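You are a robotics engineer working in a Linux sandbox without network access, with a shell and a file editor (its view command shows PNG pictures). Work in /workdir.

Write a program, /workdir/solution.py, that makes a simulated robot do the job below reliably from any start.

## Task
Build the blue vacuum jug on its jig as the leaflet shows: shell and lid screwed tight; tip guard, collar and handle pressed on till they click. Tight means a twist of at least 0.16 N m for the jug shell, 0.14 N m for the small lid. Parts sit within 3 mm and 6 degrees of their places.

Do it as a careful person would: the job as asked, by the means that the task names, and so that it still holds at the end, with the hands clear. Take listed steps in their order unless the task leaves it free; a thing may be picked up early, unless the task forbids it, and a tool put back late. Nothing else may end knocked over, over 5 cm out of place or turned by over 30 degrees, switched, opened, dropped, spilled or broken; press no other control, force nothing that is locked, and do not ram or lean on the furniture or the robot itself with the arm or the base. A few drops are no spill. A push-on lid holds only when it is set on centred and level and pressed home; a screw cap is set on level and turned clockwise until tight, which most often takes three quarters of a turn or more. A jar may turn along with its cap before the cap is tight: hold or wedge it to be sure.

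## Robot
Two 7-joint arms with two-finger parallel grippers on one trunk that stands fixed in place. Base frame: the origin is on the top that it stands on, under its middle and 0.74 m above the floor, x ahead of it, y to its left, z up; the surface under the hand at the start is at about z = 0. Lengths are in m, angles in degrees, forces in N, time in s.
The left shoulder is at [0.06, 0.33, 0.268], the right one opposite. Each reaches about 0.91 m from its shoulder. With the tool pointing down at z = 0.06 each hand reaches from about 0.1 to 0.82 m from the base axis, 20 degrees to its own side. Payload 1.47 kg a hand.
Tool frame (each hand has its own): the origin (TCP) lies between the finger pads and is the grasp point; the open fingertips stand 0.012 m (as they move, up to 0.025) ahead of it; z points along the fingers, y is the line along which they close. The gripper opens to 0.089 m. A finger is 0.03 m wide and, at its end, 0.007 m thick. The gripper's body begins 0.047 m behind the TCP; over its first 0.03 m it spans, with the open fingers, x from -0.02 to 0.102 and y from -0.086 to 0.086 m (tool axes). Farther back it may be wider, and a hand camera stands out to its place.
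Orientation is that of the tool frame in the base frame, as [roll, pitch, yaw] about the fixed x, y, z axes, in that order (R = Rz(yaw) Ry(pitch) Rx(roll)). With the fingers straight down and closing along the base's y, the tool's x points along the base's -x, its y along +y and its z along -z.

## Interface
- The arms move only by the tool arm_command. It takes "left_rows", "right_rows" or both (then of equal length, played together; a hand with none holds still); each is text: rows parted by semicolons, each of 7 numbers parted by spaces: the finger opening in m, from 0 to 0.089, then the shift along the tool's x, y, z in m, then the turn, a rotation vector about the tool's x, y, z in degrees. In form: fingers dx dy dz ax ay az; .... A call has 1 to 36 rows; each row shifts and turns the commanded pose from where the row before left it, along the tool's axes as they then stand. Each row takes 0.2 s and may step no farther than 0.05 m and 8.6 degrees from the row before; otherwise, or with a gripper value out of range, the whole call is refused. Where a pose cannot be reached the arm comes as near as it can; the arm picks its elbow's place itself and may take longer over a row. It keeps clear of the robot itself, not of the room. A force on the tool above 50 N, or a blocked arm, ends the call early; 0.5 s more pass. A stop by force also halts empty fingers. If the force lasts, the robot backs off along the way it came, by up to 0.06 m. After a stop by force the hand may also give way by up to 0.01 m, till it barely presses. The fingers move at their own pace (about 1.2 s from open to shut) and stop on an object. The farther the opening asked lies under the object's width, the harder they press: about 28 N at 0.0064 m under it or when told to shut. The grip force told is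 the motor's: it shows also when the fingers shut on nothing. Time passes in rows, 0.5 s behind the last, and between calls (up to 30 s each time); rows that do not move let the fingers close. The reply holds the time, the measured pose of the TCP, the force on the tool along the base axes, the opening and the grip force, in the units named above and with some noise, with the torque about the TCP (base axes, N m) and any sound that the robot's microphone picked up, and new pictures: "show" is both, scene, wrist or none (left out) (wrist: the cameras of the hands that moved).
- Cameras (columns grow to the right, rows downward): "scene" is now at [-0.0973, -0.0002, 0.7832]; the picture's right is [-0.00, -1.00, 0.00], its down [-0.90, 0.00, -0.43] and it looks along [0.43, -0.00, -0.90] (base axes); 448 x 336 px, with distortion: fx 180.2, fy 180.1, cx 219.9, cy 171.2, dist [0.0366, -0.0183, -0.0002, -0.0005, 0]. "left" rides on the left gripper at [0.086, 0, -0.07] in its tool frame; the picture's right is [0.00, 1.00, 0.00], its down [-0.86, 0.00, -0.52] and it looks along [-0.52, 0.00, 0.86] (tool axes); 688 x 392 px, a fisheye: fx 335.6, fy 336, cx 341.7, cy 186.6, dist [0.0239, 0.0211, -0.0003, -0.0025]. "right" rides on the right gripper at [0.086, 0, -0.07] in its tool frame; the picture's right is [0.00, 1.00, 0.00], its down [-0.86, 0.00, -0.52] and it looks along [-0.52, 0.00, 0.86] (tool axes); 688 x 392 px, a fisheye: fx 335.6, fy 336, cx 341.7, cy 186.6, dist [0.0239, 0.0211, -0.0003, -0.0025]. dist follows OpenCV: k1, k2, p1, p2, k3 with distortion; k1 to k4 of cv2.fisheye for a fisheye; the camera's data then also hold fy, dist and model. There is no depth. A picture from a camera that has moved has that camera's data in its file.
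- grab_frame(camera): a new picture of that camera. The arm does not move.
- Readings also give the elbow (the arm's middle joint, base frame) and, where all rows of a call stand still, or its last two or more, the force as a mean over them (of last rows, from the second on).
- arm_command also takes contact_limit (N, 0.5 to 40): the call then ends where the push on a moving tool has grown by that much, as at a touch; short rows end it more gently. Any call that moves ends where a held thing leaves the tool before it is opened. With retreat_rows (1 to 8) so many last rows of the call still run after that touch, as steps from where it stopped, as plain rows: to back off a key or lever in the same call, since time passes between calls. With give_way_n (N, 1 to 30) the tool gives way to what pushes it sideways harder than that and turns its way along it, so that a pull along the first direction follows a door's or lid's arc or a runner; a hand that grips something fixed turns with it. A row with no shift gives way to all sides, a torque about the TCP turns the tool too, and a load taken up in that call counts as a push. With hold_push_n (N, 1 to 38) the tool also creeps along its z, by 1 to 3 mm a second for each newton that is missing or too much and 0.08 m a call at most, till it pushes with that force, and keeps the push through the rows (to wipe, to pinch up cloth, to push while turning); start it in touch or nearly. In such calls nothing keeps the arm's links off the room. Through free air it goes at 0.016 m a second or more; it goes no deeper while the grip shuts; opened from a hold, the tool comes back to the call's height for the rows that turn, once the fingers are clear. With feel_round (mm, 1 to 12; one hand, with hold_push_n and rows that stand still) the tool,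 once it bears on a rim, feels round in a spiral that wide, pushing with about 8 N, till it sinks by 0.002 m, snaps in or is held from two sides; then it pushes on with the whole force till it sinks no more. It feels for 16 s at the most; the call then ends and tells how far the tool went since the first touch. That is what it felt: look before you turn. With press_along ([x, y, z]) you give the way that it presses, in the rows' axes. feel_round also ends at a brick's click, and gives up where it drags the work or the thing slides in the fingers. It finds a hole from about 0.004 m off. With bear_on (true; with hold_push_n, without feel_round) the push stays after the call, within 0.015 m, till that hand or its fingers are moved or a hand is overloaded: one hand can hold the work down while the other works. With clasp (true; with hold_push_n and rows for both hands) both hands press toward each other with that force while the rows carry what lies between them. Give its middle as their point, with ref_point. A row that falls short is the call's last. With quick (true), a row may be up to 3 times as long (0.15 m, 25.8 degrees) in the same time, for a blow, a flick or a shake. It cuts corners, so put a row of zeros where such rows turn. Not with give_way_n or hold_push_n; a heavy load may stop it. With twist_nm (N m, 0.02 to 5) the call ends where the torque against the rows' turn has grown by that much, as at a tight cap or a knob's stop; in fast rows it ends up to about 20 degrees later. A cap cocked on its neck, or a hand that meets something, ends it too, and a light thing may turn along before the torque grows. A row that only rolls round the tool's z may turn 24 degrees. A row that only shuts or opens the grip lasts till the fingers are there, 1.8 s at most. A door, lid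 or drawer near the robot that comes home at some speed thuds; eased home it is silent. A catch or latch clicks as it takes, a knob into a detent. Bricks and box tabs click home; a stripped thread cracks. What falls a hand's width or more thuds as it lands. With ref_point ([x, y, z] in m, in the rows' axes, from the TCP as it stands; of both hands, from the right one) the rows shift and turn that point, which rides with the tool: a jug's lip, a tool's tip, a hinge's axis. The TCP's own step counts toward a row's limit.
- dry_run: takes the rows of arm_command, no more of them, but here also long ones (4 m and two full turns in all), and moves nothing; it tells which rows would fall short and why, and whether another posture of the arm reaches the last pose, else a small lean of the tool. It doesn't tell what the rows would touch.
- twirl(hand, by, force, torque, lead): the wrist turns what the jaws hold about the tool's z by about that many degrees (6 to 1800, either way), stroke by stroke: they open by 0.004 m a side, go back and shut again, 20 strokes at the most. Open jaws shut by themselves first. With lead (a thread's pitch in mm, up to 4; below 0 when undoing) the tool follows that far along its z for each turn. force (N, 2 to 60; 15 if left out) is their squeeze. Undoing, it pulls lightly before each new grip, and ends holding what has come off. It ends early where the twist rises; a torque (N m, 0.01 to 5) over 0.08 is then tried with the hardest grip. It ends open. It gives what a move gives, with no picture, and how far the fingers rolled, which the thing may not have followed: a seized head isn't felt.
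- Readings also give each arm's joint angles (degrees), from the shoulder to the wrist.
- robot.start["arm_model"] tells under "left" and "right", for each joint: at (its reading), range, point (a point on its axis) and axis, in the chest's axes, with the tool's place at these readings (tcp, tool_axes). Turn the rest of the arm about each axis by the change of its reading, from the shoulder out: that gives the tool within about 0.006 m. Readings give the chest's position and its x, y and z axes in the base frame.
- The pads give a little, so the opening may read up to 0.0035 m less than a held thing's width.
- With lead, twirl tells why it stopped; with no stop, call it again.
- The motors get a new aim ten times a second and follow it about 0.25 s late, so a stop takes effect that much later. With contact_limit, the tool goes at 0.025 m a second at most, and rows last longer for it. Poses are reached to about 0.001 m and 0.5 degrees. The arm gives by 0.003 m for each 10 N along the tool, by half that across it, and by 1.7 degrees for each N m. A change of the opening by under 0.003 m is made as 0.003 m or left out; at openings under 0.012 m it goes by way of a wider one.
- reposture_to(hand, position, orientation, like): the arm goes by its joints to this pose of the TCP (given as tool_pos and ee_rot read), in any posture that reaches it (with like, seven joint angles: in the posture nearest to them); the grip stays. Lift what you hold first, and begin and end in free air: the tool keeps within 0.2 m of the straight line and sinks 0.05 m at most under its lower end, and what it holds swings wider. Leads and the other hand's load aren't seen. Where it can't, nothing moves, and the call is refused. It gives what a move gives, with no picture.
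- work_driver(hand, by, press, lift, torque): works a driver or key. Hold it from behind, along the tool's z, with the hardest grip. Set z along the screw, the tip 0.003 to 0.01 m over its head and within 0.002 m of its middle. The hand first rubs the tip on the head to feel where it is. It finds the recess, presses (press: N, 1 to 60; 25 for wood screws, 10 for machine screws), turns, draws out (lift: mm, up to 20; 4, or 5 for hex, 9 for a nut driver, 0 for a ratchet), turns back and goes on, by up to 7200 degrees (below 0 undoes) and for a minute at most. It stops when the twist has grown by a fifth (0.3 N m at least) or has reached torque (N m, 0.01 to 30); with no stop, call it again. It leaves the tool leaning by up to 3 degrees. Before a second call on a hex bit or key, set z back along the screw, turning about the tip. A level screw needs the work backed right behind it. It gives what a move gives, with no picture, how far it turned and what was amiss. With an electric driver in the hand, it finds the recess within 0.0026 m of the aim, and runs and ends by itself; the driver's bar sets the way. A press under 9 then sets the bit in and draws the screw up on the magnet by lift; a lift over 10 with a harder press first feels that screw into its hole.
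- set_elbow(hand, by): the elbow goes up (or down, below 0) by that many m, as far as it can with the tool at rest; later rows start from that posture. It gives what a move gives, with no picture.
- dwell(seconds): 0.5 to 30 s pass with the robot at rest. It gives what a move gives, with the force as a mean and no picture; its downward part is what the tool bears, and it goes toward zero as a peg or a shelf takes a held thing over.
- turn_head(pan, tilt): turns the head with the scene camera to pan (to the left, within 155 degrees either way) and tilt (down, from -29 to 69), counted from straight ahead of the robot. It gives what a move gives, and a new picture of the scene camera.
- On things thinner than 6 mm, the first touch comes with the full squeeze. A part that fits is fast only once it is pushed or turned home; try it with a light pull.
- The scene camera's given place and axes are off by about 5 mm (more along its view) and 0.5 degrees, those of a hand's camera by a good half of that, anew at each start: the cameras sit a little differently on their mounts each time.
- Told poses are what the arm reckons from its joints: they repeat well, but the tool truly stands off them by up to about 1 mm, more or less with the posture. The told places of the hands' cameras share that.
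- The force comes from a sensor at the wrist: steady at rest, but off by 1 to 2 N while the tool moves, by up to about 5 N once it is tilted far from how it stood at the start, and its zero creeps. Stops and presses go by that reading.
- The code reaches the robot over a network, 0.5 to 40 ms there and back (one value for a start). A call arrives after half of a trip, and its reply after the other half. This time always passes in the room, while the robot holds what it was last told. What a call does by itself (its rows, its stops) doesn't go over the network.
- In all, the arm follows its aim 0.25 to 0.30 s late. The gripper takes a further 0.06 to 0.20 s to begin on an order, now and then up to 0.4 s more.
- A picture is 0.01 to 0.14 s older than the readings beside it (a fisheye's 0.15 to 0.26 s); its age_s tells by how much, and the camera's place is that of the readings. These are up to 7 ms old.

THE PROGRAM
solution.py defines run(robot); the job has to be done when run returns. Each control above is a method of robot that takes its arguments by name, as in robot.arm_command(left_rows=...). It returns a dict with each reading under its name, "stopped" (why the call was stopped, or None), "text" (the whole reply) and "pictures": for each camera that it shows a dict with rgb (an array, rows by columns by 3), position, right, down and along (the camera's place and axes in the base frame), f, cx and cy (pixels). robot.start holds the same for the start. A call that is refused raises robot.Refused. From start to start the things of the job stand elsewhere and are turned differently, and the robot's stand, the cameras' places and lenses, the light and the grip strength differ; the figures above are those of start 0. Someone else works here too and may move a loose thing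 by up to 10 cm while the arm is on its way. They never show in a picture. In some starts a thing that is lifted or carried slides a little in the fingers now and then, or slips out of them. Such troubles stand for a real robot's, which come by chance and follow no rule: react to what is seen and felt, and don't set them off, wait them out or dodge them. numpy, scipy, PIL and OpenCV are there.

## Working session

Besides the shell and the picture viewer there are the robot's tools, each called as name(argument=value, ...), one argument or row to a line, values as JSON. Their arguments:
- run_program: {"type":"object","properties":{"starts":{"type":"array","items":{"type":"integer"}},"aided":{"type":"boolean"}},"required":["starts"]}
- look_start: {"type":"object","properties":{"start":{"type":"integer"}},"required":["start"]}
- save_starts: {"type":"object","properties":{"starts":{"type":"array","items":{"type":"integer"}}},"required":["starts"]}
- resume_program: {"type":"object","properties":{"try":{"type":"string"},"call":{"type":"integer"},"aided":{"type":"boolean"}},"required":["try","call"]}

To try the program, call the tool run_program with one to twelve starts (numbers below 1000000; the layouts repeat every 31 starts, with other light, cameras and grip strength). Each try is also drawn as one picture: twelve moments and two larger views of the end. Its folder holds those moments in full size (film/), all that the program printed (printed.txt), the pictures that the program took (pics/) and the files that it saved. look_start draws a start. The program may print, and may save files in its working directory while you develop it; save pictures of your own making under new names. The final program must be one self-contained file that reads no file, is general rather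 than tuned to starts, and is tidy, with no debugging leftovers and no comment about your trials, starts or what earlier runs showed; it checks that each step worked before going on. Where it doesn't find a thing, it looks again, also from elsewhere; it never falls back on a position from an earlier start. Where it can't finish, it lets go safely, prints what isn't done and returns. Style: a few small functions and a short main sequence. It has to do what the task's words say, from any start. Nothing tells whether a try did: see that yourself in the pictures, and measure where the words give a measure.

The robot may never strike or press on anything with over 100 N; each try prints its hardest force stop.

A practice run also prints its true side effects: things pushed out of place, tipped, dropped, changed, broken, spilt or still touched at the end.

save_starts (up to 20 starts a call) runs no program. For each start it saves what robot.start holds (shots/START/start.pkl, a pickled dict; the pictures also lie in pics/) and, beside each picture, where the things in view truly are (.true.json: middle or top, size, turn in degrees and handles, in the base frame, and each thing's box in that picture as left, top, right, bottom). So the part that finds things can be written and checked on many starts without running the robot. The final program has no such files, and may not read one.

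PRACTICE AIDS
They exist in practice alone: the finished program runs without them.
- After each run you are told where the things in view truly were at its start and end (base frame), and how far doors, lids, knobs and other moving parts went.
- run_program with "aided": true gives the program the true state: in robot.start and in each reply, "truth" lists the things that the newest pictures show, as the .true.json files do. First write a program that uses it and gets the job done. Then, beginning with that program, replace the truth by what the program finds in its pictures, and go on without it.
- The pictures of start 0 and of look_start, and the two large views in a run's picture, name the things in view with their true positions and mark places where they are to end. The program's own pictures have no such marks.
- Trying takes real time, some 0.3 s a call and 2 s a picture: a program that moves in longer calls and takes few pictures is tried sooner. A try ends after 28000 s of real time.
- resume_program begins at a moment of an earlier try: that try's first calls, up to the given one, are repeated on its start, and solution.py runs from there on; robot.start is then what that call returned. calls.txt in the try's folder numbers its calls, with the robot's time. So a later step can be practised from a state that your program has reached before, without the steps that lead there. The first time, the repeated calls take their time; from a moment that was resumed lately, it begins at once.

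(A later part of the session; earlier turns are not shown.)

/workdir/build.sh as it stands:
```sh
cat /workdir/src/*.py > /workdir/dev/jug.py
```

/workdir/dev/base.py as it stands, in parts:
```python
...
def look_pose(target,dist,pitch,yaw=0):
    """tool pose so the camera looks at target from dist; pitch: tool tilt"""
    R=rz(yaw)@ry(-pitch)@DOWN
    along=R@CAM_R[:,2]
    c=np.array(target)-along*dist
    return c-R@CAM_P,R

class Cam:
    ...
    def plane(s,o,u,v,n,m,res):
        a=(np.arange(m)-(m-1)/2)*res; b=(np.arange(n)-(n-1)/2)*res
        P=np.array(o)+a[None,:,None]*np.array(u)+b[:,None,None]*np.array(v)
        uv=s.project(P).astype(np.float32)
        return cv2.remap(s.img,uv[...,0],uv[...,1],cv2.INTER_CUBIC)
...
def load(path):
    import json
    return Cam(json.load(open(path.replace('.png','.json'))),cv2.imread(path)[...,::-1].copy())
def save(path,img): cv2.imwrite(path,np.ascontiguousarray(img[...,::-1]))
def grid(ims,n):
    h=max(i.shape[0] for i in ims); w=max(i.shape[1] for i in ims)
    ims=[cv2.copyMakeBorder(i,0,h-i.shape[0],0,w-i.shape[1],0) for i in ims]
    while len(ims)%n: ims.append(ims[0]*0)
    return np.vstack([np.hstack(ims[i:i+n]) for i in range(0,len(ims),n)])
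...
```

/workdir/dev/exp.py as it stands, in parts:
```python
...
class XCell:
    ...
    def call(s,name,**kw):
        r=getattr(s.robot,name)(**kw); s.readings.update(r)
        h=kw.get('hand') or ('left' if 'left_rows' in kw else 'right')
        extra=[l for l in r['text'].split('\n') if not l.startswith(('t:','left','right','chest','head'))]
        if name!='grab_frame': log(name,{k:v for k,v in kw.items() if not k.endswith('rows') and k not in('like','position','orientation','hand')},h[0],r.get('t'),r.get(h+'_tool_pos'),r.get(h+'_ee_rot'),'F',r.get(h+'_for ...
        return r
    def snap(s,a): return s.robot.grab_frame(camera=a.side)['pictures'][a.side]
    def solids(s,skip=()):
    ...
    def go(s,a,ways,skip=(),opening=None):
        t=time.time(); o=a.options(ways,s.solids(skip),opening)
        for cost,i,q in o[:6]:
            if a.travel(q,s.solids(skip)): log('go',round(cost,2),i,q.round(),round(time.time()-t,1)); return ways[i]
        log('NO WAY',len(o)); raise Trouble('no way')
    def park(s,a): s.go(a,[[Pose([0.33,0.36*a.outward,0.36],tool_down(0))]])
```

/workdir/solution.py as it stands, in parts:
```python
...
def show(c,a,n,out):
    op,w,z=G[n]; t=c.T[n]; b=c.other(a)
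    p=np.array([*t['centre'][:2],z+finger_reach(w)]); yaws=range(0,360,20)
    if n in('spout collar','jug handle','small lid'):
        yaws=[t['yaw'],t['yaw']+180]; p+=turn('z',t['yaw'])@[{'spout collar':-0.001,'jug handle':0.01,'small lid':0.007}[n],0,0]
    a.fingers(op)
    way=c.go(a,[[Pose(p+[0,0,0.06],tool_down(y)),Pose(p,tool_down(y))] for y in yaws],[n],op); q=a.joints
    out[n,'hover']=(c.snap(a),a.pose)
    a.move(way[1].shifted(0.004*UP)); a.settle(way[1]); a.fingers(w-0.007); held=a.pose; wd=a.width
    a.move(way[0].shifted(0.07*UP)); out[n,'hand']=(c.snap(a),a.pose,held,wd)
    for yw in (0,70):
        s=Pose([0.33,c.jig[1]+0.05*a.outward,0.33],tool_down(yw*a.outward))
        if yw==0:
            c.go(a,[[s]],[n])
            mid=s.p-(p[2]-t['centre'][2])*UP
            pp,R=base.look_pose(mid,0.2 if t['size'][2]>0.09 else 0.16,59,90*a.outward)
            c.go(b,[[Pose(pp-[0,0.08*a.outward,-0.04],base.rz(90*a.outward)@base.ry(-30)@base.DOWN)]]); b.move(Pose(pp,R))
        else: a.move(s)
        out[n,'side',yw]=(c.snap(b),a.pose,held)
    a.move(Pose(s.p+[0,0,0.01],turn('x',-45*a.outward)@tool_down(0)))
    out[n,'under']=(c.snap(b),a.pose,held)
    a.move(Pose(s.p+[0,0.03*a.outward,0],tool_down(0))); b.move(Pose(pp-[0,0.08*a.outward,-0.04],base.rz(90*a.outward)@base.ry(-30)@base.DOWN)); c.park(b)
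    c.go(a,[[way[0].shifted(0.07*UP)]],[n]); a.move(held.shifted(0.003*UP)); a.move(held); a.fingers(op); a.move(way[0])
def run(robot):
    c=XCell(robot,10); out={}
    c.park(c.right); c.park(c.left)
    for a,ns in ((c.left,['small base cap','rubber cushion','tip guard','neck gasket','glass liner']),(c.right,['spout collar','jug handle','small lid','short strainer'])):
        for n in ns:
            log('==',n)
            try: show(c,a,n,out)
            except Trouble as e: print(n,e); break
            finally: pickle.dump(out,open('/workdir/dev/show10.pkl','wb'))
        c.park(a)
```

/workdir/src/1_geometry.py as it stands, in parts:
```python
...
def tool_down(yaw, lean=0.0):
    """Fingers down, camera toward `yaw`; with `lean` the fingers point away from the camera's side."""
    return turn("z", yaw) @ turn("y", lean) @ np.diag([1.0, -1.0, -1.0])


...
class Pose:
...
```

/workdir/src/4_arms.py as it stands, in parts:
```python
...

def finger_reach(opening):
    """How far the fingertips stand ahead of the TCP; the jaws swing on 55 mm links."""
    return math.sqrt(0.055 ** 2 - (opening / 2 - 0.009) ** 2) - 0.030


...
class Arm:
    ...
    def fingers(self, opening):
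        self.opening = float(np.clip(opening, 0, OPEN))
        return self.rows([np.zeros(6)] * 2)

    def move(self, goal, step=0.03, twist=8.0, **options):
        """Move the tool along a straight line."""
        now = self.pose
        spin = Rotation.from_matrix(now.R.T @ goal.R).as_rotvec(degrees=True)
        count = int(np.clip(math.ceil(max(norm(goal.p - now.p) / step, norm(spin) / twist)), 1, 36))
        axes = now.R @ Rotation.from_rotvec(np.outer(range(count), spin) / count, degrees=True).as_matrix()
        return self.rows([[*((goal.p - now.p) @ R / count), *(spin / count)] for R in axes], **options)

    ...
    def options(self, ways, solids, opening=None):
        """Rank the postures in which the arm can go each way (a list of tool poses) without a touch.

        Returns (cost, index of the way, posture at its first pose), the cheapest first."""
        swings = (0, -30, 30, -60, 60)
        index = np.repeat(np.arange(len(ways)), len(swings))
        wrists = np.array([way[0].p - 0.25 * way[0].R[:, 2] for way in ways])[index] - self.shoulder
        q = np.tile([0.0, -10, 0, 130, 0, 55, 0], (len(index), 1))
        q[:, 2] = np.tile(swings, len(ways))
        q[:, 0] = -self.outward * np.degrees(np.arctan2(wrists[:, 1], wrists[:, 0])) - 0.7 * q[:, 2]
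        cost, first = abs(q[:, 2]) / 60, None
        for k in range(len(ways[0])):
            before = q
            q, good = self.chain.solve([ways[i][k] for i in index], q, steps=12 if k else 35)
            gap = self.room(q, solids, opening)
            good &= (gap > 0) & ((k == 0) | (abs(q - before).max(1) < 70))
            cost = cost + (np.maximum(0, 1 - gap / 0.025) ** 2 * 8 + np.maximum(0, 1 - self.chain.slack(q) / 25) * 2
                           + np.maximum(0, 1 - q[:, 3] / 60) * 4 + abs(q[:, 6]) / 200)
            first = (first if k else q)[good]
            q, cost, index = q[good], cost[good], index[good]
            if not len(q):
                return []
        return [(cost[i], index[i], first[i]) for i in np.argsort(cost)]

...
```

View /workdir/m1.png

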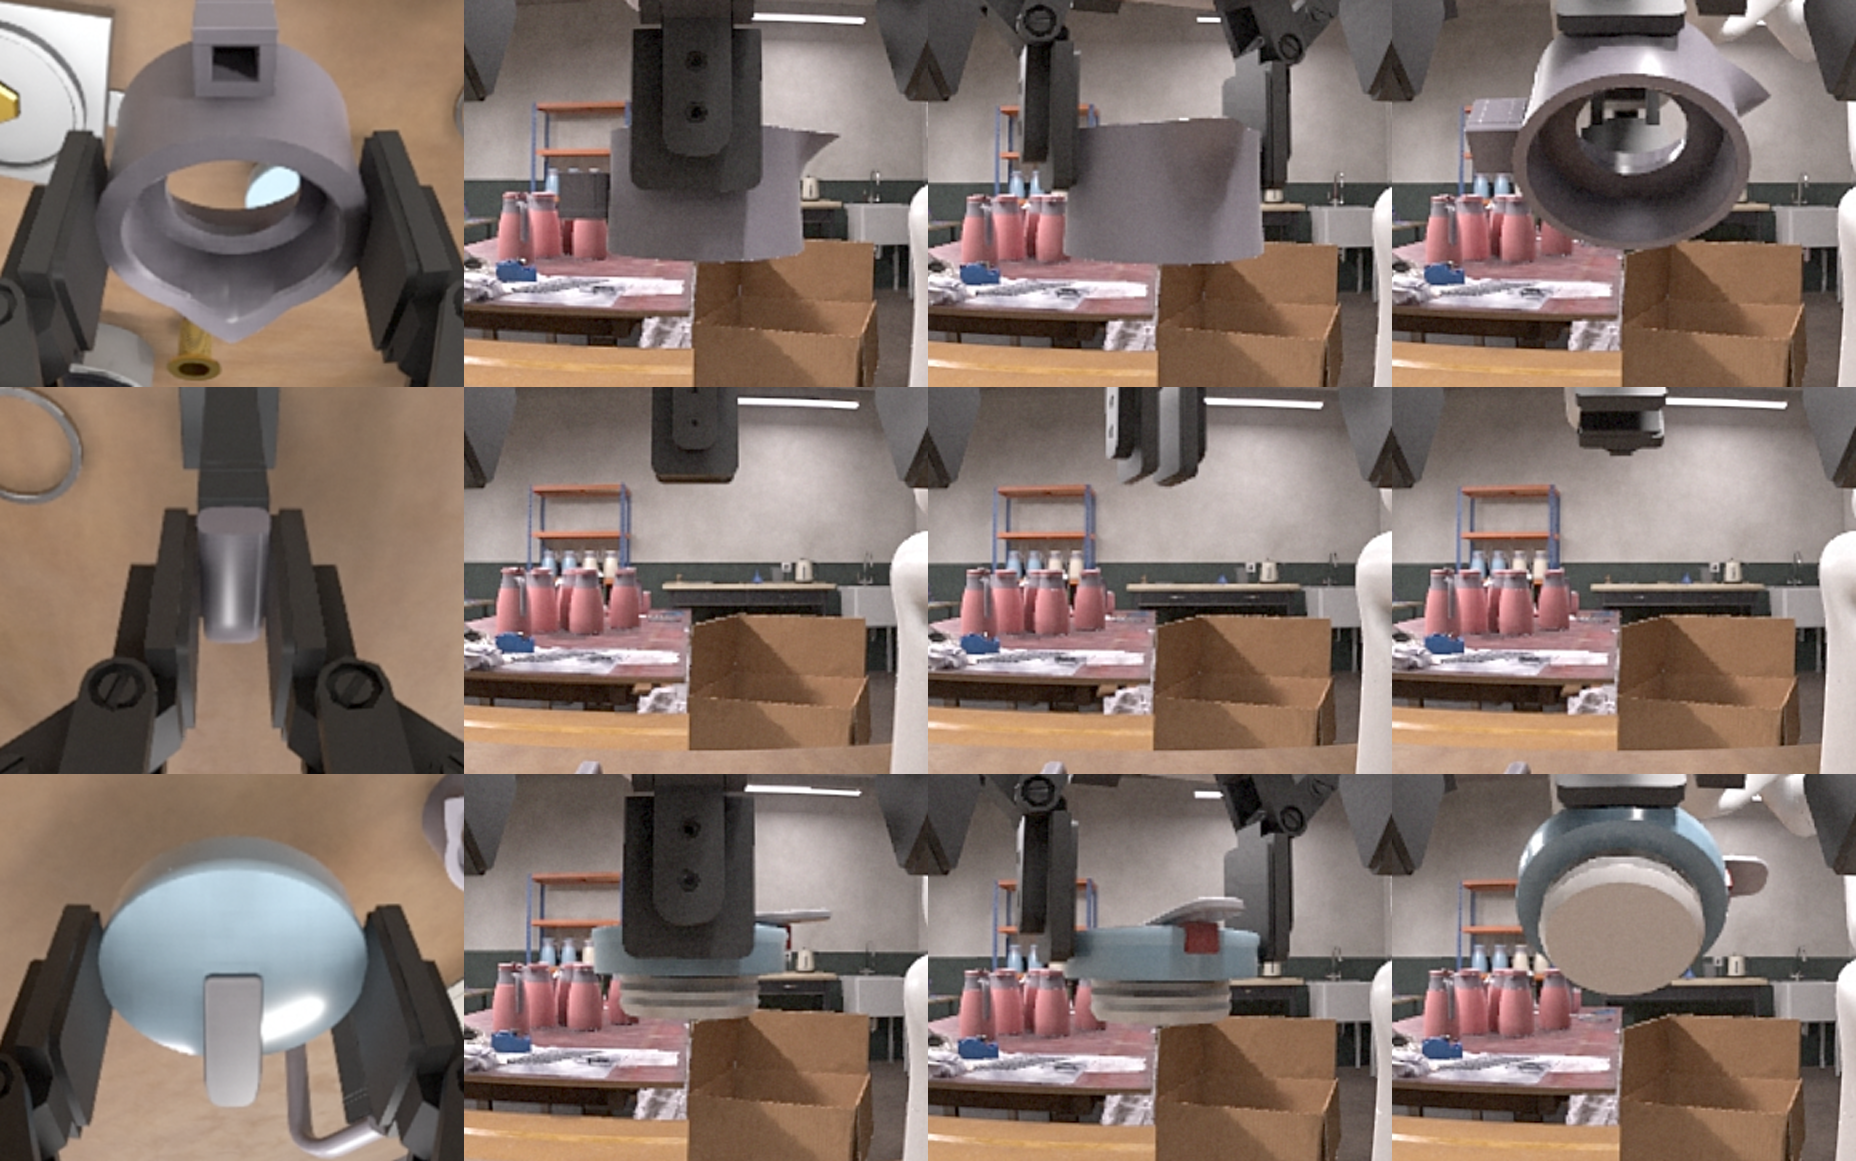

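```bash
cd /workdir; python3 - <<'E'
s=open('src/4_arms.py').read()
old=s[s.index("        swings = (0, -30"):s.index("        for k in range(len(ways[0])):")]
new='''        index = np.repeat(np.arange(len(ways)), len(POSTURES))
        wrists = np.array([way[0].p - 0.25 * way[0].R[:, 2] for way in ways])[index] - self.shoulder
        q = np.tile(POSTURES, (len(ways), 1))
        q[:, 0] -= self.outward * np.degrees(np.arctan2(wrists[:, 1], wrists[:, 0]))
        cost, first = abs(q[:, 2]) / 60 + 2 * (q[:, 5] < 0), None
'''
s=s.replace(old,new)
s=s.replace("def finger_reach(","""POSTURES = np.array([[-0.7 * swing, -10, swing, 130, 0, 55, 0] for swing in (0, -30, 30, -60, 60, -85, 85)]
                    + [[-0.7 * swing, -10, swing, 140, flip, -50, 0] for swing in (-50, -20, 20, 50) for flip in (170,)])


def finger_reach(""")
open('src/4_arms.py','w').write(s)
s=open('dev/exp.py').read()
s=s.replace("'chest','head')","'chest','head','stops so')")
open('dev/exp.py','w').write(s)
E
sh build.sh
cat > dev/reach.py <<'E'
from exp import *
G={'small base cap':(0.089,0.079,0.010),'rubber cushion':(0.05,0.036,0.003),'tip guard':(0.03,0.015,0.004),'neck gasket':(0.058,0.044,0.003),'glass liner':(0.055,0.038,0.122),
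'jug shell':(0.07,0.05,0.124),'trim ring':(0.075,0.061,0.001),'spout collar':(0.075,0.058,0.018),'jug handle':(0.04,0.015,0.1),'short strainer':(0.056,0.042,0.03),'small lid':(0.075,0.059,0.017)}
class R: pass
for st in range(31):
    r=R(); r.start=pickle.load(open(f'/workdir/shots/{st}/start.pkl','rb')); c=XCell(r,st)
    for h in('left','right'): c.readings[h+'_joint angles']=[-6,-40,0,129,0,90,-6]
    for n,(op,w,z) in G.items():
        if n not in c.T: continue
        t=c.T[n]
        if not t['tilt']:
            p=np.array([*t['centre'][:2],z+finger_reach(w)]); yaws=range(0,360,20)
            if n in('spout collar','jug handle','small lid'): yaws=[t['yaw']+a+b for a in (0,180) for b in ((0,) if n=='jug handle' else (-40,-20,0,20,40))]
            res=[]
            for leans in ((0,),(-20,20)):
                ways=[[Pose(p-0.05*tool_down(y,l)[:,2],tool_down(y,l)),Pose(p,tool_down(y,l))] for y in yaws for l in leans]
                o=[(*x,a.side[0]) for a in c.arms for x in a.options(ways,c.solids([n]),op)[:1]]
                o.sort(key=lambda x:x[0]); res.append((round(o[0][0],1),o[0][3],o[0][2].round().astype(int).tolist()) if o else None)
                if o and o[0][0]<4: break
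            if not res[0] or res[0][0]>4: print(st,n,t['centre'][:2],res)
        c.gone.add(n)
E
cd dev; time python3 reach.py | sed 's/np.float64//g'
```

```text
0 tip guard [0.19, -0.008] [None, ((1.4), 'l', [71, 12, 0, 128, -4, 60, -7])]
1 neck gasket [0.221, 0.381] [None, ((0.6), 'r', [53, 51, 30, 81, -22, 36, -15])]
3 small base cap [0.08, 0.223] [((6.3), 'r', [61, 30, 30, 107, -20, 48, 1]), ((1.1), 'r', [23, 38, 60, 125, -45, 25, -7])]
3 rubber cushion [0.197, 0.48] [None, ((2.1), 'l', [-45, -16, 0, 160, -2, 56, -4])]
3 tip guard [0.383, 0.201] [None, None]
3 glass liner [0.167, 0.405] [((5.6), 'l', [2, -41, -20, 155, 166, -65, -27]), ((1.0), 'r', [45, 56, 60, 69, -47, 59, 1])]
4 rubber cushion [0.587, 0.367] [((11.8), 'l', [-4, 22, 0, 114, 0, 44, 36]), ((0.4), 'l', [-11, 33, 0, 96, 16, 65, 40])]
4 neck gasket [0.33, 0.384] [((4.5), 'l', [-11, -22, 0, 167, 0, 35, 9]), ((0.0), 'l', [-13, -2, 0, 146, 3, 56, 5])]
5 small base cap [0.271, 0.355] [((5.3), 'l', [39, -62, -60, 174, -57, 65, -47]), ((2.6), 'l', [-20, 5, -20, 149, -150, -41, 35])]
5 rubber cushion [0.179, 0.428] [((5.0), 'l', [29, -31, -50, 165, 144, -42, 11]), ((1.9), 'r', [49, 70, 60, 66, -68, 55, 29])]
5 neck gasket [0.106, 0.45] [((6.1), 'l', [-146, -45, 50, 172, -135, -50, -18]), ((3.8), 'r', [55, 87, 85, 49, -78, 69, -17])]
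6 neck gasket [0.178, 0.408] [((4.8), 'l', [39, -37, -50, 168, 139, -45, 6]), ((3.3), 'r', [50, 74, 60, 51, -43, 65, -51])]
6 short strainer [0.101, 0.064] [((5.0), 'l', [81, -29, 0, 166, 0, 43, -19]), ((0.4), 'r', [74, 7, 0, 130, 20, 56, 41])]
7 neck gasket [0.181, 0.435] [((5.2), 'l', [26, -27, -50, 163, 147, -40, 5]), ((1.6), 'r', [49, 72, 60, 61, -59, 55, 1])]
8 rubber cushion [0.162, 0.303] [None, None]
8 spout collar [0.273, -0.297] [((4.3), 'r', [58, -68, -60, 172, -57, 72, -19]), ((0.6), 'l', [42, 37, 30, 103, -19, 27, -11])]
9 spout collar [0.21, -0.403] [((4.7), 'r', [-93, -29, 50, 161, -147, -43, 4]), ((0.6), 'l', [56, 53, 30, 75, -25, 39, -8])]
10 tip guard [0.379, 0.051] [((5.8), 'l', [41, 6, 0, 138, 0, 37, 41]), ((4.9), 'l', [44, 0, 0, 150, -42, 21, 83])]
10 short strainer [0.067, -0.079] [None, ((1.7), 'l', [29, 28, 60, 118, -15, 66, 38])]
12 neck gasket [0.196, 0.376] [((4.7), 'l', [53, -36, -50, 168, 140, -45, 0]), ((0.6), 'r', [54, 49, 30, 85, -23, 34, -11])]
13 small base cap [0.219, 0.377] [((5.4), 'l', [48, -24, -50, 162, 150, -38, 5]), ((0.6), 'r', [52, 50, 30, 83, -22, 35, -14])]
13 tip guard [0.485, 0.292] [None, ((1.5), 'l', [1, 21, 0, 115, 8, 63, 16])]
14 rubber cushion [0.164, 0.473] [None, ((1.9), 'l', [-56, -22, 0, 165, 2, 57, 3])]
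16 neck gasket [0.22, 0.474] [((4.3), 'l', [4, -61, -60, 173, -57, 64, -2]), ((0.7), 'l', [-41, -13, 0, 158, -1, 55, -1])]
16 short strainer [0.1, -0.029] [((14.9), 'r', [82, -20, 0, 160, 0, 40, 142]), ((0.4), 'l', [73, 2, 0, 137, 19, 55, 40])]
17 rubber cushion [0.195, 0.381] [((4.7), 'l', [-92, -36, 50, 167, -141, -45, 2]), ((0.6), 'r', [54, 49, 30, 84, -23, 35, -11])]
21 neck gasket [0.239, 0.398] [None, ((0.6), 'r', [55, 54, 30, 76, -34, 38, 14])]
23 rubber cushion [0.399, 0.476] [((5.8), 'l', [-23, -3, 0, 149, 0, 34, 37]), ((0.3), 'l', [-33, 8, 0, 135, 18, 53, 34])]
25 short strainer [0.185, -0.371] [((4.4), 'l', [61, 81, 85, 36, -81, 95, -4]), ((0.6), 'l', [54, 44, 30, 88, -20, 35, -12])]
26 tip guard [0.421, 0.127] [None, ((0.7), 'l', [35, 18, 0, 119, -10, 62, -20])]
27 small lid [0.26, -0.411] [((4.2), 'r', [26, -67, -60, 172, -57, 71, -2]), ((0.6), 'r', [-21, -15, 0, 157, -1, 58, -2])]
28 rubber cushion [0.405, 0.07] [((5.8), 'l', [37, 7, 0, 136, 0, 37, -23]), ((0.1), 'l', [41, 22, 0, 113, -7, 64, -15])]
28 neck gasket [0.301, 0.191] [((10.2), 'r', [65, 30, 0, 102, 0, 48, 5]), ((1.0), 'r', [51, 47, 30, 80, -36, 77, -30])]
29 rubber cushion [0.195, 0.373] [((4.6), 'r', [61, 83, 85, 35, -82, 93, -5]), ((0.6), 'r', [54, 48, 30, 86, -23, 33, -11])]
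30 neck gasket [0.266, 0.384] [((14.4), 'l', [6, -44, -30, 177, -29, 46, 4]), ((0.6), 'r', [52, 52, 30, 78, -33, 37, 11])]
30 short strainer [0.502, -0.27] [((10.4), 'r', [8, 6, 0, 132, 0, 42, -112]), ((0.6), 'r', [-2, 10, 0, 128, 26, 50, 59])]
real	0m43.704s
user	0m43.424s
sys	0m0.322s
```

```bash
cd /workdir; python3 - <<'E'
s=open('src/4_arms.py').read()
old=s[s.index("POSTURES ="):s.index("def finger_reach(")]
s=s.replace(old,"POSTURES = np.array([[-0.7 * swing, -10, swing, 130, 0, 55, 0] for swing in (0, -30, 30, -60, 60)], float)\n\n\n")
s=s.replace(" + 2 * (q[:, 5] < 0), None",", None")
open('src/4_arms.py','w').write(s)
s=open('solution.py').read()
s=s[:s.index('def run')]+'''def run(robot):
    c=XCell(robot,22); out={}
    c.park(c.right); c.park(c.left)
    for a,ns in ((c.left,['small base cap','tip guard','neck gasket','glass liner']),(c.right,['rubber cushion','short strainer','trim ring'])):
        for n in ns:
            log('==',n)
            try: show(c,a,n,out)
            except Trouble as e: print(n,e); break
            finally: pickle.dump(out,open('/workdir/dev/show22.pkl','wb'))
        c.park(a)
    a=c.right; a.fingers(0.089)
    pp,R=base.look_pose([0.415,-0.351,0.08],0.15,50,180+0)
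    c.go(a,[[Pose([0.53,-0.351,0.25],base.rz(180)@base.DOWN)]]); a.move(Pose(pp+[0,0,0.1],R)); a.move(Pose(pp,R))
    out['handle']=c.snap(a); a.move(Pose(pp+[0,0,0.15],R))
    c.park(a); a=c.left
    for k,(pitch,yaw) in enumerate(((-31,120),(0,130))):
        pp,R=base.look_pose([0.142,0.142,0.043],0.2,pitch,yaw)
        c.go(a,[[Pose(pp,R)]]); out['shell',k]=c.snap(a)
    pickle.dump(out,open('/workdir/dev/show22.pkl','wb'))
'''
open('solution.py','w').write(s)
E
sh build.sh
```

```text
(no output)
```

run_program(
  starts=[22],
)

```text
start 22: the program crashed; ended at 284 s after 196 calls; force stops 0; side effects: none; picture: runs/010_start22/film.png
truly, at the start (base frame, m): small base cap middle [0.383, 0.045, 0.01], turned 6.0 degrees; rubber cushion middle [0.33, -0.203, 0.006], turned 36.0 degrees; glass liner middle [0.31, 0.341, 0.068], turned -23.0 degrees; neck gasket middle [0.512, 0.184, 0.006], turned 98.0 degrees; trim ring middle [0.135, 0.009, 0.002], turned -107.0 degrees; short strainer middle [0.443, -0.252, 0.021], turned 108.0 degrees; tip guard middle [0.456, 0.118, 0.006], turned 20.0 degrees; jug shell middle [0.142, 0.142, 0.043], turned -162.0 degrees; spout collar middle [0.217, -0.258, 0.018], turned 26.0 degrees; jug handle middle [0.415, -0.351, 0.064], turned 90.0 degrees; small lid middle [0.343, -0.41, 0.016], turned -162.0 degrees; leaflet middle [0.584, -0.09, 0.133], turned -90.0 degrees
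truly, at the end (base frame, m): small base cap middle [0.384, 0.044, 0.01], turned 9.0 degrees; rubber cushion middle [0.331, -0.203, 0.006], turned 36.0 degrees; glass liner middle [0.311, 0.34, 0.068], turned -23.0 degrees; neck gasket middle [0.511, 0.185, 0.006], turned 97.0 degrees; trim ring middle [0.134, 0.009, 0.002], turned -107.0 degrees; short strainer middle [0.443, -0.271, 0.016], turned 43.0 degrees; tip guard middle [0.455, 0.118, 0.006], turned 21.0 degrees; jug shell middle [0.142, 0.142, 0.043], turned -162.0 degrees; spout collar middle [0.217, -0.258, 0.018], turned 26.0 degrees; jug handle middle [0.415, -0.351, 0.064], turned 90.0 degrees; small lid middle [0.343, -0.41, 0.016], turned -162.0 degrees
Traceback (most recent call last):
  File "solution.py", line 45, in run
    c.go(a,[[Pose(pp,R)]]); out['shell',k]=c.snap(a)
    ~~~~^^^^^^^^^^^^^^^^^^
  File "/workdir/dev/exp.py", line 32, in go
    log('NO WAY',len(o)); raise Trouble('no way')
                          ^^^^^^^^^^^^^^^^^^^^^^^
jug.Trouble: no way
```

```bash
cd /workdir; grep -E "NO|\['" runs/010*/log.txt | cut -c1-300; python3 - <<'E'
import sys,pickle; sys.path.insert(0,'dev')
from base import *
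o=pickle.load(open('dev/show22.pkl','rb'))
ims=[]
for n in ['small base cap','tip guard','neck gasket','glass liner','rubber cushion','short strainer','trim ring']:
    if (n,'under') not in o: continue
    for k in [(n,'hand'),(n,'side',70),(n,'under')]:
        im=o[k][0]['rgb']
        im=im[150:392,200:490] if k[1]=='hand' else cv2.rotate(im,cv2.ROTATE_180)[90:332,200:490]
        ims.append((255*(im/255.)**0.7).astype(np.uint8))
    print(n,o[n,'hand'][3])
save('m1.png',grid(ims,6))
E
```

```text
arm_command {} r 224.0 [0.4423, -0.2522, 0.0583] [-180.0, 0.5, 40.2] F [-0.2, 0.1, -0.1] M [-0.02, -0.02, 0.0] w 0.0345 0.1 ['stopped in row 5 (right hand): the held thing left the tool; the commanded pose is now the measured one']
NO WAY 0
small base cap 0.0796
tip guard 0.0148
neck gasket 0.0372
glass liner 0.038
rubber cushion 0.0335
short strainer 0.0412
trim ring 0.0608
```

View /workdir/m1.png

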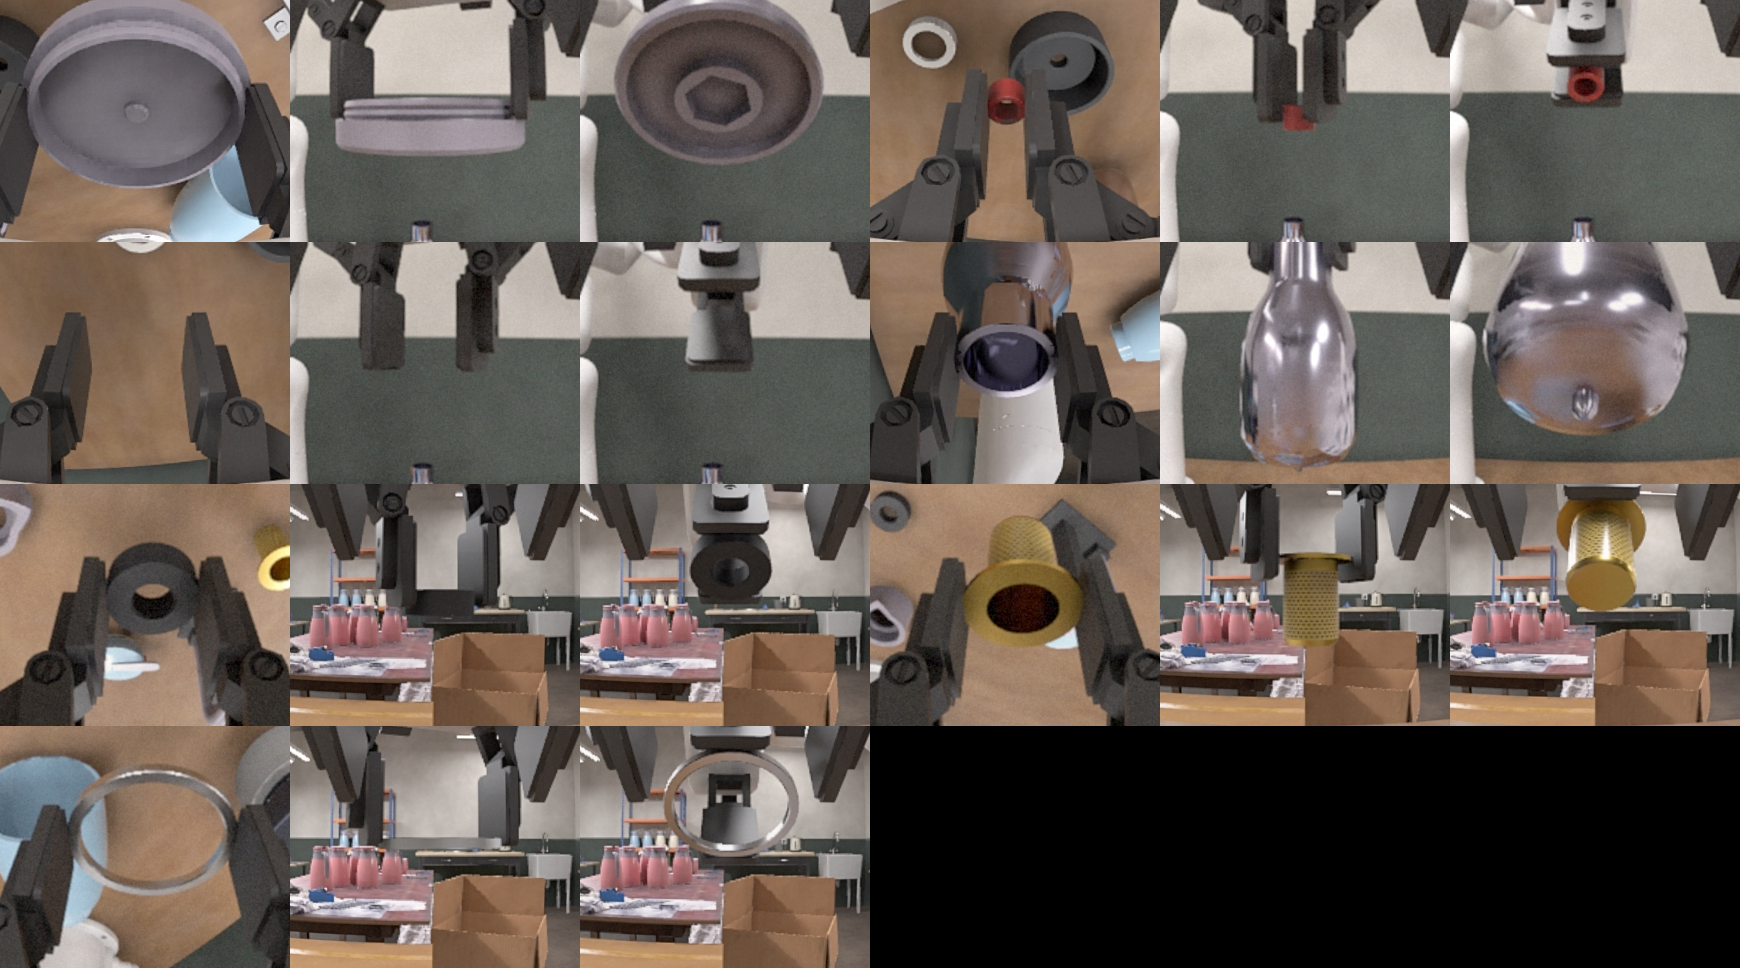

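```bash
cd /workdir; f=runs/010_start22/log.txt; grep -A7 "== neck" $f | cut -c1-160;  grep -B3 -A3 "left the tool" $f | cut -c1-160; grep -A9 "== rubber" $f | cut -c1-160 | tail -5; python3 - <<'E'
import sys,pickle,glob; sys.path.insert(0,'dev')
from base import *
o=pickle.load(open('dev/show22.pkl','rb'))
c=load(sorted(glob.glob('runs/010_start22/pics/*right.png'))[-1])
def gridded(im,res,z0,step=0.01):
    im=(255*(im/255.)**0.6).astype(np.uint8).copy(); h,w=im.shape[:2]
    for a in np.arange(-0.1,0.1,step):
        u=int(round((w-1)/2+a/res)); cv2.line(im,(u,h-12),(u,h),(0,255,0)); cv2.line(im,(u,0),(u,12),(0,255,0)); cv2.putText(im,f'{a*1000:.0f}',(u,h-14),0,0.35,(255,255,0))
    for a in np.arange(-0.02,0.2,step):
        v=int(round((h-1)/2-(a-z0)/res)); cv2.line(im,(0,v),(12,v),(0,255,0)); cv2.line(im,(w-12,v),(w,v),(0,255,0)); cv2.putText(im,f'{a*1000:.0f}',(14,v+3),0,0.35,(255,255,0))
    return im
ims=[gridded(c.plane([0.415,-0.351,0.065],[0,1,0],[0,0,-1],560,400,0.00025),0.00025,0.065), o['neck gasket','hover'][0]['rgb'][:,150:550]]
d,pose,held=o['glass liner','side',70]
ims.append(gridded(Cam(d).plane(pose.p-[0,0,held.p[2]-0.068],[1,0,0],[0,0,-1],600,400,0.00025),0.00025,0.068))
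save('m1.png',grid(ims,3))
E
```

```text
== neck gasket
arm_command {} l 79.6 [0.4558, 0.1185, 0.0886] [179.9, 0.1, -80.0] F [-0.2, -0.2, 0.2] M [0.03, -0.03, -0.01] w 0.0601 0.0 
reposture_to {} l 81.1 [0.5118, 0.1846, 0.1964] [-179.9, -0.2, -100.1] F [-0.2, 0.0, 0.1] M [0.01, -0.03, 0.0] w 0.0601 0.0 
reposture_to {} l 82.4 [0.5122, 0.1838, 0.0867] [180.0, -0.1, -100.0] F [-0.2, -0.3, 0.1] M [0.05, -0.02, 0.0] w 0.0601 0.1 
go 1.57 13 [ 18.  13.   0. 126.  -0.  41. -82.] 1.6
arm_command {} l 83.4 [0.5122, 0.1842, 0.0301] [180.0, -0.1, -100.0] F [-0.2, -0.1, 0.2] M [0.02, -0.02, 0.0] w 0.0601 0.1 
arm_command {} l 84.1 [0.5118, 0.1838, 0.0264] [180.0, -0.1, -100.0] F [-0.1, -0.1, 0.0] M [0.02, -0.01, 0.0] w 0.0601 0.1 
arm_command {} l 85.5 [0.5119, 0.1837, 0.0263] [179.9, 0.4, -100.0] F [-0.2, 0.0, 0.6] M [-0.02, -0.02, 0.01] w 0.0372 0.9 
go 0.03 0 [ -6. -40.   0. 129.  -0.  90.  -6.] 2.6
reposture_to {} r 222.0 [0.4428, -0.2525, 0.1828] [179.9, -0.1, 39.8] F [-0.3, 0.0, -0.7] M [0.0, -0.04, -0.01] w 0.0412 27.0 
go 0.14 0 [ 12. -12.   0. 137.   0.  55. -28.] 1.6
arm_command {} r 224.0 [0.4423, -0.2522, 0.0583] [-180.0, 0.5, 40.2] F [-0.2, 0.1, -0.1] M [-0.02, -0.02, 0.0] w 0.0345 0.1 ['stopped in row 5 (right hand): the
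arm_command {} r 224.7 [0.4428, -0.2523, 0.0547] [-180.0, 0.4, 40.2] F [-0.2, -0.2, -0.5] M [0.06, -0.04, 0.01] w 0.0345 0.1 
arm_command {} r 226.3 [0.4426, -0.2523, 0.0543] [-179.9, 0.4, 39.7] F [-0.2, 0.0, 0.1] M [0.01, -0.03, 0.0] w 0.0595 0.0 
arm_command {} r 227.3 [0.4427, -0.2528, 0.1138] [179.8, 0.2, 40.2] F [-0.5, -0.2, -0.5] M [0.04, -0.07, -0.01] w 0.0595 0.1 
arm_command {} r 158.5 [0.3295, -0.2031, 0.0272] [179.6, -0.2, 99.8] F [-0.3, 0.3, -0.7] M [-0.03, -0.04, 0.01] w 0.0549 0.1 
arm_command {} r 159.3 [0.3297, -0.2028, 0.0272] [-179.8, 0.1, 99.9] F [0.0, -0.4, -0.5] M [0.07, 0.01, 0.0] w 0.0549 0.1 
arm_command {} r 161.4 [0.3309, -0.2028, 0.0282] [-179.8, 0.2, 99.9] F [-1.0, -0.8, 3.0] M [0.08, 0.06, 0.01] w 0.0335 14.7 
arm_command {} r 163.0 [0.3291, -0.2033, 0.1566] [-179.8, 0.2, 99.9] F [0.2, 0.3, -0.4] M [-0.03, 0.03, 0.0] w 0.0335 14.7 
reposture_to {} r 165.9 [0.3299, -0.1395, 0.3302] [-179.9, 0.2, -0.2] F [-0.4, -0.1, -1.0] M [0.03, -0.05, 0.0] w 0.0335 15.4 
```

View /workdir/m1.png

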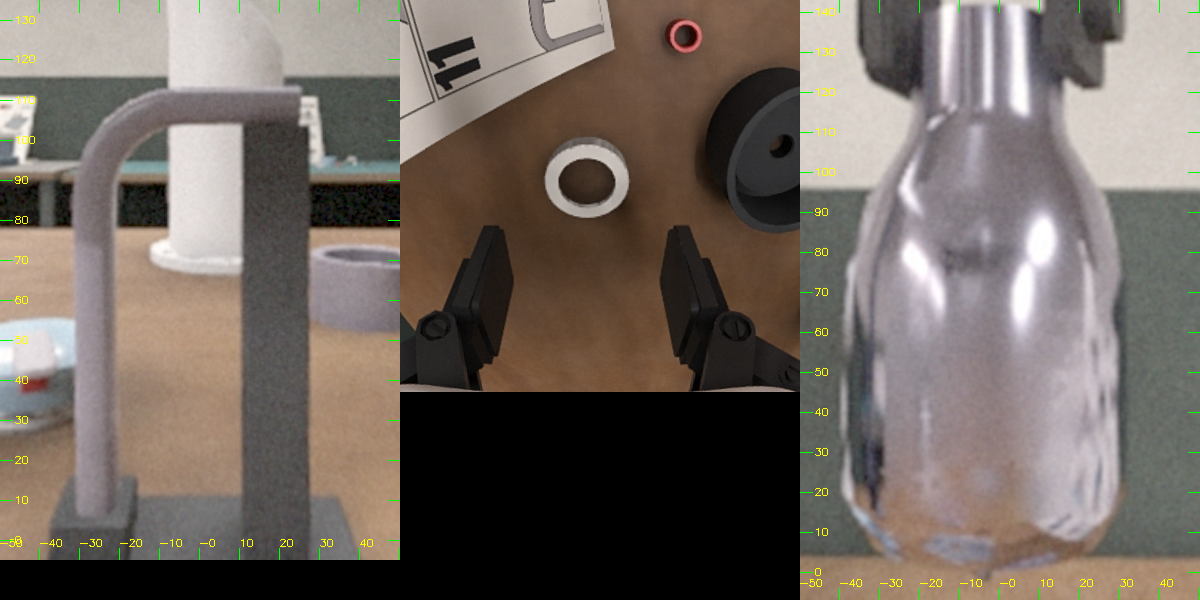

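```bash
cd /workdir; f=runs/010_start22/log.txt; sed -n '/== neck/,/== glass/p' $f | grep " l " | tail -n +7 | cut -c1-150 | sed 's/M \[[^]]*\]//'; sed -n '/== short/,/left the tool/p' $f | grep " r " | cut -c1-150 | sed 's/M \[[^]]*\]//' | tail -12
```

```text
arm_command {} l 87.1 [0.5112, 0.1847, 0.1563] [180.0, -0.1, -100.0] F [-0.3, -0.3, 0.2]  w 0.0368 0.0 
reposture_to {} l 90.5 [0.3298, -0.0399, 0.3301] [179.9, -0.1, 0.0] F [0.1, 0.1, 0.1]  w 0.0368 0.1 
arm_command {} l 97.1 [0.3297, -0.0403, 0.3299] [-179.9, 0.1, 69.8] F [0.0, 0.0, 0.2]  w 0.0368 0.1 
arm_command {} l 99.9 [0.3298, -0.04, 0.3397] [135.2, -0.3, 0.1] F [-0.3, -0.6, 0.2]  w 0.0368 0.1 
arm_command {} l 101.7 [0.3308, -0.0096, 0.3305] [-180.0, 0.0, 0.4] F [-0.2, -0.1, 0.4]  w 0.0368 0.1 
reposture_to {} l 109.2 [0.5124, 0.1841, 0.1562] [-180.0, 0.1, -99.8] F [-0.3, -0.2, 0.4]  w 0.0368 0.1 
arm_command {} l 110.8 [0.5119, 0.1831, 0.0348] [179.7, 0.2, -100.3] F [-3.7, 0.8, 12.8]  w 0.038 3.1 
arm_command {} l 111.6 [0.5131, 0.183, 0.0343] [179.5, 0.3, -100.0] F [-9.3, 2.5, 27.9]  w 0.0396 7.8 
arm_command {} l 114.2 [0.5128, 0.1831, 0.0348] [178.8, 0.3, -100.0] F [-0.4, 0.0, 0.2]  w 0.0601 0.0 
arm_command {} l 115.2 [0.5087, 0.185, 0.0719] [-178.8, 0.1, -100.0] F [-0.6, 0.1, 0.4]  w 0.0601 0.1 
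arm_command {} r 195.6 [0.4436, -0.2526, 0.0545] [179.7, 0.2, 40.4] F [-0.4, -0.1, -0.6]  w 0.0595 0.1 
arm_command {} r 196.4 [0.4437, -0.2518, 0.0533] [180.0, -0.2, 39.9] F [-0.5, -0.3, -0.6]  w 0.0595 0.1 
arm_command {} r 197.2 [0.4426, -0.2517, 0.0533] [180.0, -0.2, 40.0] F [-0.3, -0.3, -0.5]  w 0.0595 0.1 
arm_command {} r 197.9 [0.4426, -0.2529, 0.0542] [-179.6, 0.2, 39.9] F [-0.4, -0.3, -0.7]  w 0.0595 0.1 
arm_command {} r 200.1 [0.4427, -0.2527, 0.0544] [180.0, 0.5, 39.9] F [-0.7, -0.2, -0.5]  w 0.0412 27.1 
arm_command {} r 201.6 [0.4427, -0.2518, 0.1837] [-179.9, 0.0, 39.9] F [-0.6, 0.2, -0.3]  w 0.0412 27.8 
reposture_to {} r 203.7 [0.33, -0.1403, 0.33] [180.0, 0.1, 0.2] F [-0.4, -0.3, -0.5]  w 0.0412 26.9 
arm_command {} r 210.7 [0.3297, -0.1395, 0.3299] [180.0, 0.2, -70.3] F [-0.3, 0.2, -0.3]  w 0.0412 27.5 
arm_command {} r 213.5 [0.3297, -0.1395, 0.3401] [-135.1, -0.3, 0.0] F [-1.6, -0.1, -0.8]  w 0.0412 27.3 
arm_command {} r 215.3 [0.33, -0.1712, 0.33] [-180.0, -0.1, -0.1] F [-0.1, 0.1, -0.7]  w 0.0412 27.1 
reposture_to {} r 222.0 [0.4428, -0.2525, 0.1828] [179.9, -0.1, 39.8] F [-0.3, 0.0, -0.7]  w 0.0412 27.0 
arm_command {} r 224.0 [0.4423, -0.2522, 0.0583] [-180.0, 0.5, 40.2] F [-0.2, 0.1, -0.1]  w 0.0345 0.1 ['stopped in row 5 (right 
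```

```bash
cd /workdir
python3 - <<'E'
s=open('solution.py').read()
s=s[:s.index('def run')].replace("a.fingers(w-0.007); held","[a.fingers(x) for x in (0.040,0.036,0.032,0.028)]; held")+'''def run(robot):
    c=XCell(robot,22); out={}
    c.park(c.right); c.park(c.left)
    show(c,c.left,'neck gasket',out); c.park(c.left)
    a=c.right
    for k,(pitch,yaw,d) in enumerate(((-31,110,0.2),(0,110,0.2),(0,200,0.2))):
        pp,R=base.look_pose([0.142,0.142,0.043],d,pitch,yaw)
        try: c.go(a,[[Pose(pp,R)]]); out['shell',k]=c.snap(a)
        except Trouble: pass
    for k,(z,yaw) in enumerate(((0.08,0),(0.08,90),(0.08,-90),(0.08,180),(0.04,0),(0.14,45))):
        c.go(a,[[Pose(c.jig+[0,0,z],tool_down(yaw))]]); out['jig',k]=(c.snap(a),a.pose)
    pickle.dump(out,open('/workdir/dev/show22b.pkl','wb'))
'''
open('solution.py','w').write(s)
E
```

```text
(no output)
```

run_program(
  starts=[53],
)

```text
start 53: the program ran to its end; ended at 82 s after 50 calls; force stops 0; side effects: none; picture: runs/011_start53/film.png
truly, at the start (base frame, m): small base cap middle [0.383, 0.045, 0.01], turned 6.0 degrees; rubber cushion middle [0.33, -0.203, 0.006], turned 36.0 degrees; glass liner middle [0.31, 0.341, 0.068], turned -23.0 degrees; neck gasket middle [0.512, 0.184, 0.006], turned 98.0 degrees; trim ring middle [0.135, 0.009, 0.002], turned -107.0 degrees; short strainer middle [0.443, -0.252, 0.021], turned 108.0 degrees; tip guard middle [0.456, 0.118, 0.006], turned 20.0 degrees; jug shell middle [0.142, 0.142, 0.043], turned -162.0 degrees; spout collar middle [0.217, -0.258, 0.018], turned 26.0 degrees; jug handle middle [0.415, -0.351, 0.064], turned 90.0 degrees; small lid middle [0.343, -0.41, 0.016], turned -162.0 degrees; leaflet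 middle [0.584, -0.09, 0.133], turned -90.0 degrees
truly, at the end (base frame, m): small base cap middle [0.383, 0.045, 0.01], turned 6.0 degrees; rubber cushion middle [0.33, -0.203, 0.006], turned 36.0 degrees; glass liner middle [0.31, 0.341, 0.068], turned -23.0 degrees; neck gasket middle [0.512, 0.185, 0.006], turned 97.0 degrees; trim ring middle [0.135, 0.009, 0.002], turned -107.0 degrees; short strainer middle [0.443, -0.252, 0.021], turned 108.0 degrees; tip guard middle [0.456, 0.118, 0.006], turned 20.0 degrees; jug shell middle [0.142, 0.142, 0.043], turned -162.0 degrees; spout collar middle [0.217, -0.258, 0.018], turned 26.0 degrees; jug handle middle [0.415, -0.351, 0.064], turned 90.0 degrees; small lid middle [0.343, -0.41, 0.016], turned -162.0 degrees; leaflet middle [0.584, -0.09, 0.133], turned -90.0 degrees
```

```bash
cd /workdir; grep " l " runs/011*/log.txt | cut -c1-150 | sed 's/M \[[^]]*\]//' | sed -n 5,20p; python3 - <<'E'
import sys,pickle; sys.path.insert(0,'dev')
from jug import *
from base import *
o=pickle.load(open('dev/show22b.pkl','rb'))
ims=[]
n='neck gasket'
for k in [(n,'hand'),(n,'side',0),(n,'side',70),(n,'under')]:
    im=o[k][0]['rgb']
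    im=im[190:352,245:445] if k[1]=='hand' else cv2.rotate(im,cv2.ROTATE_180)[90:252,245:445]
    ims.append(cv2.resize((255*(im/255.)**0.7).astype(np.uint8),None,fx=2,fy=2,interpolation=cv2.INTER_CUBIC))
for k in range(3):
    if ('shell',k) in o: ims.append(o['shell',k]['rgb'][20:344,144:544])
save('m1.png',grid(ims,4))
E
```

```text
arm_command {} l 12.6 [0.5121, 0.1841, 0.0259] [179.6, -0.3, -100.0] F [-0.2, 0.2, 0.1]  w 0.06 0.0 
arm_command {} l 13.4 [0.5119, 0.1842, 0.0259] [-179.9, -0.2, -100.0] F [-0.1, 0.2, 0.3]  w 0.06 0.1 
arm_command {} l 14.2 [0.512, 0.1841, 0.0269] [180.0, 0.3, -100.0] F [-0.2, -0.2, 0.1]  w 0.06 0.0 
arm_command {} l 14.9 [0.5118, 0.1838, 0.026] [-179.9, -0.2, -100.0] F [0.0, -0.4, 0.5]  w 0.06 0.0 
arm_command {} l 16.5 [0.5117, 0.1838, 0.026] [-179.9, -0.2, -100.0] F [0.0, -0.3, 0.4]  w 0.0408 1.2 
arm_command {} l 18.2 [0.5117, 0.1838, 0.0259] [-179.9, -0.2, -100.0] F [0.0, -0.2, 0.5]  w 0.0364 0.9 
arm_command {} l 19.6 [0.5117, 0.1838, 0.0259] [-179.9, -0.2, -100.0] F [0.0, -0.3, 0.3]  w 0.0329 1.4 
arm_command {} l 20.8 [0.5116, 0.1837, 0.0261] [-179.9, -0.2, -100.0] F [-0.1, -0.2, 0.9]  w 0.0271 1.8 
arm_command {} l 22.4 [0.512, 0.1836, 0.1569] [179.9, 0.2, -100.0] F [0.1, -0.6, 0.0]  w 0.0271 2.2 
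reposture_to {} l 25.9 [0.3295, -0.0402, 0.3305] [180.0, -0.1, -0.1] F [-0.1, 0.2, 0.2]  w 0.0271 2.0 
arm_command {} l 32.5 [0.3298, -0.0399, 0.33] [180.0, -0.1, 70.3] F [0.1, 0.1, 0.1]  w 0.0271 1.9 
arm_command {} l 35.3 [0.3301, -0.0399, 0.34] [134.8, 0.3, -0.1] F [-0.1, 0.4, 0.2]  w 0.0271 1.7 
arm_command {} l 37.2 [0.3307, -0.0095, 0.3307] [-179.9, -0.1, 0.1] F [0.3, -0.3, 0.3]  w 0.0271 1.6 
reposture_to {} l 45.0 [0.5119, 0.1839, 0.1562] [179.8, 0.1, -100.1] F [-0.2, -0.2, 0.3]  w 0.0271 2.1 
arm_command {} l 46.5 [0.5122, 0.1833, 0.0297] [-179.9, -0.2, -100.1] F [0.0, -0.1, 0.2]  w 0.0271 1.7 
arm_command {} l 47.3 [0.5112, 0.1843, 0.0262] [-179.9, -0.2, -100.0] F [-0.1, -0.1, 0.0]  w 0.0271 2.0 
```

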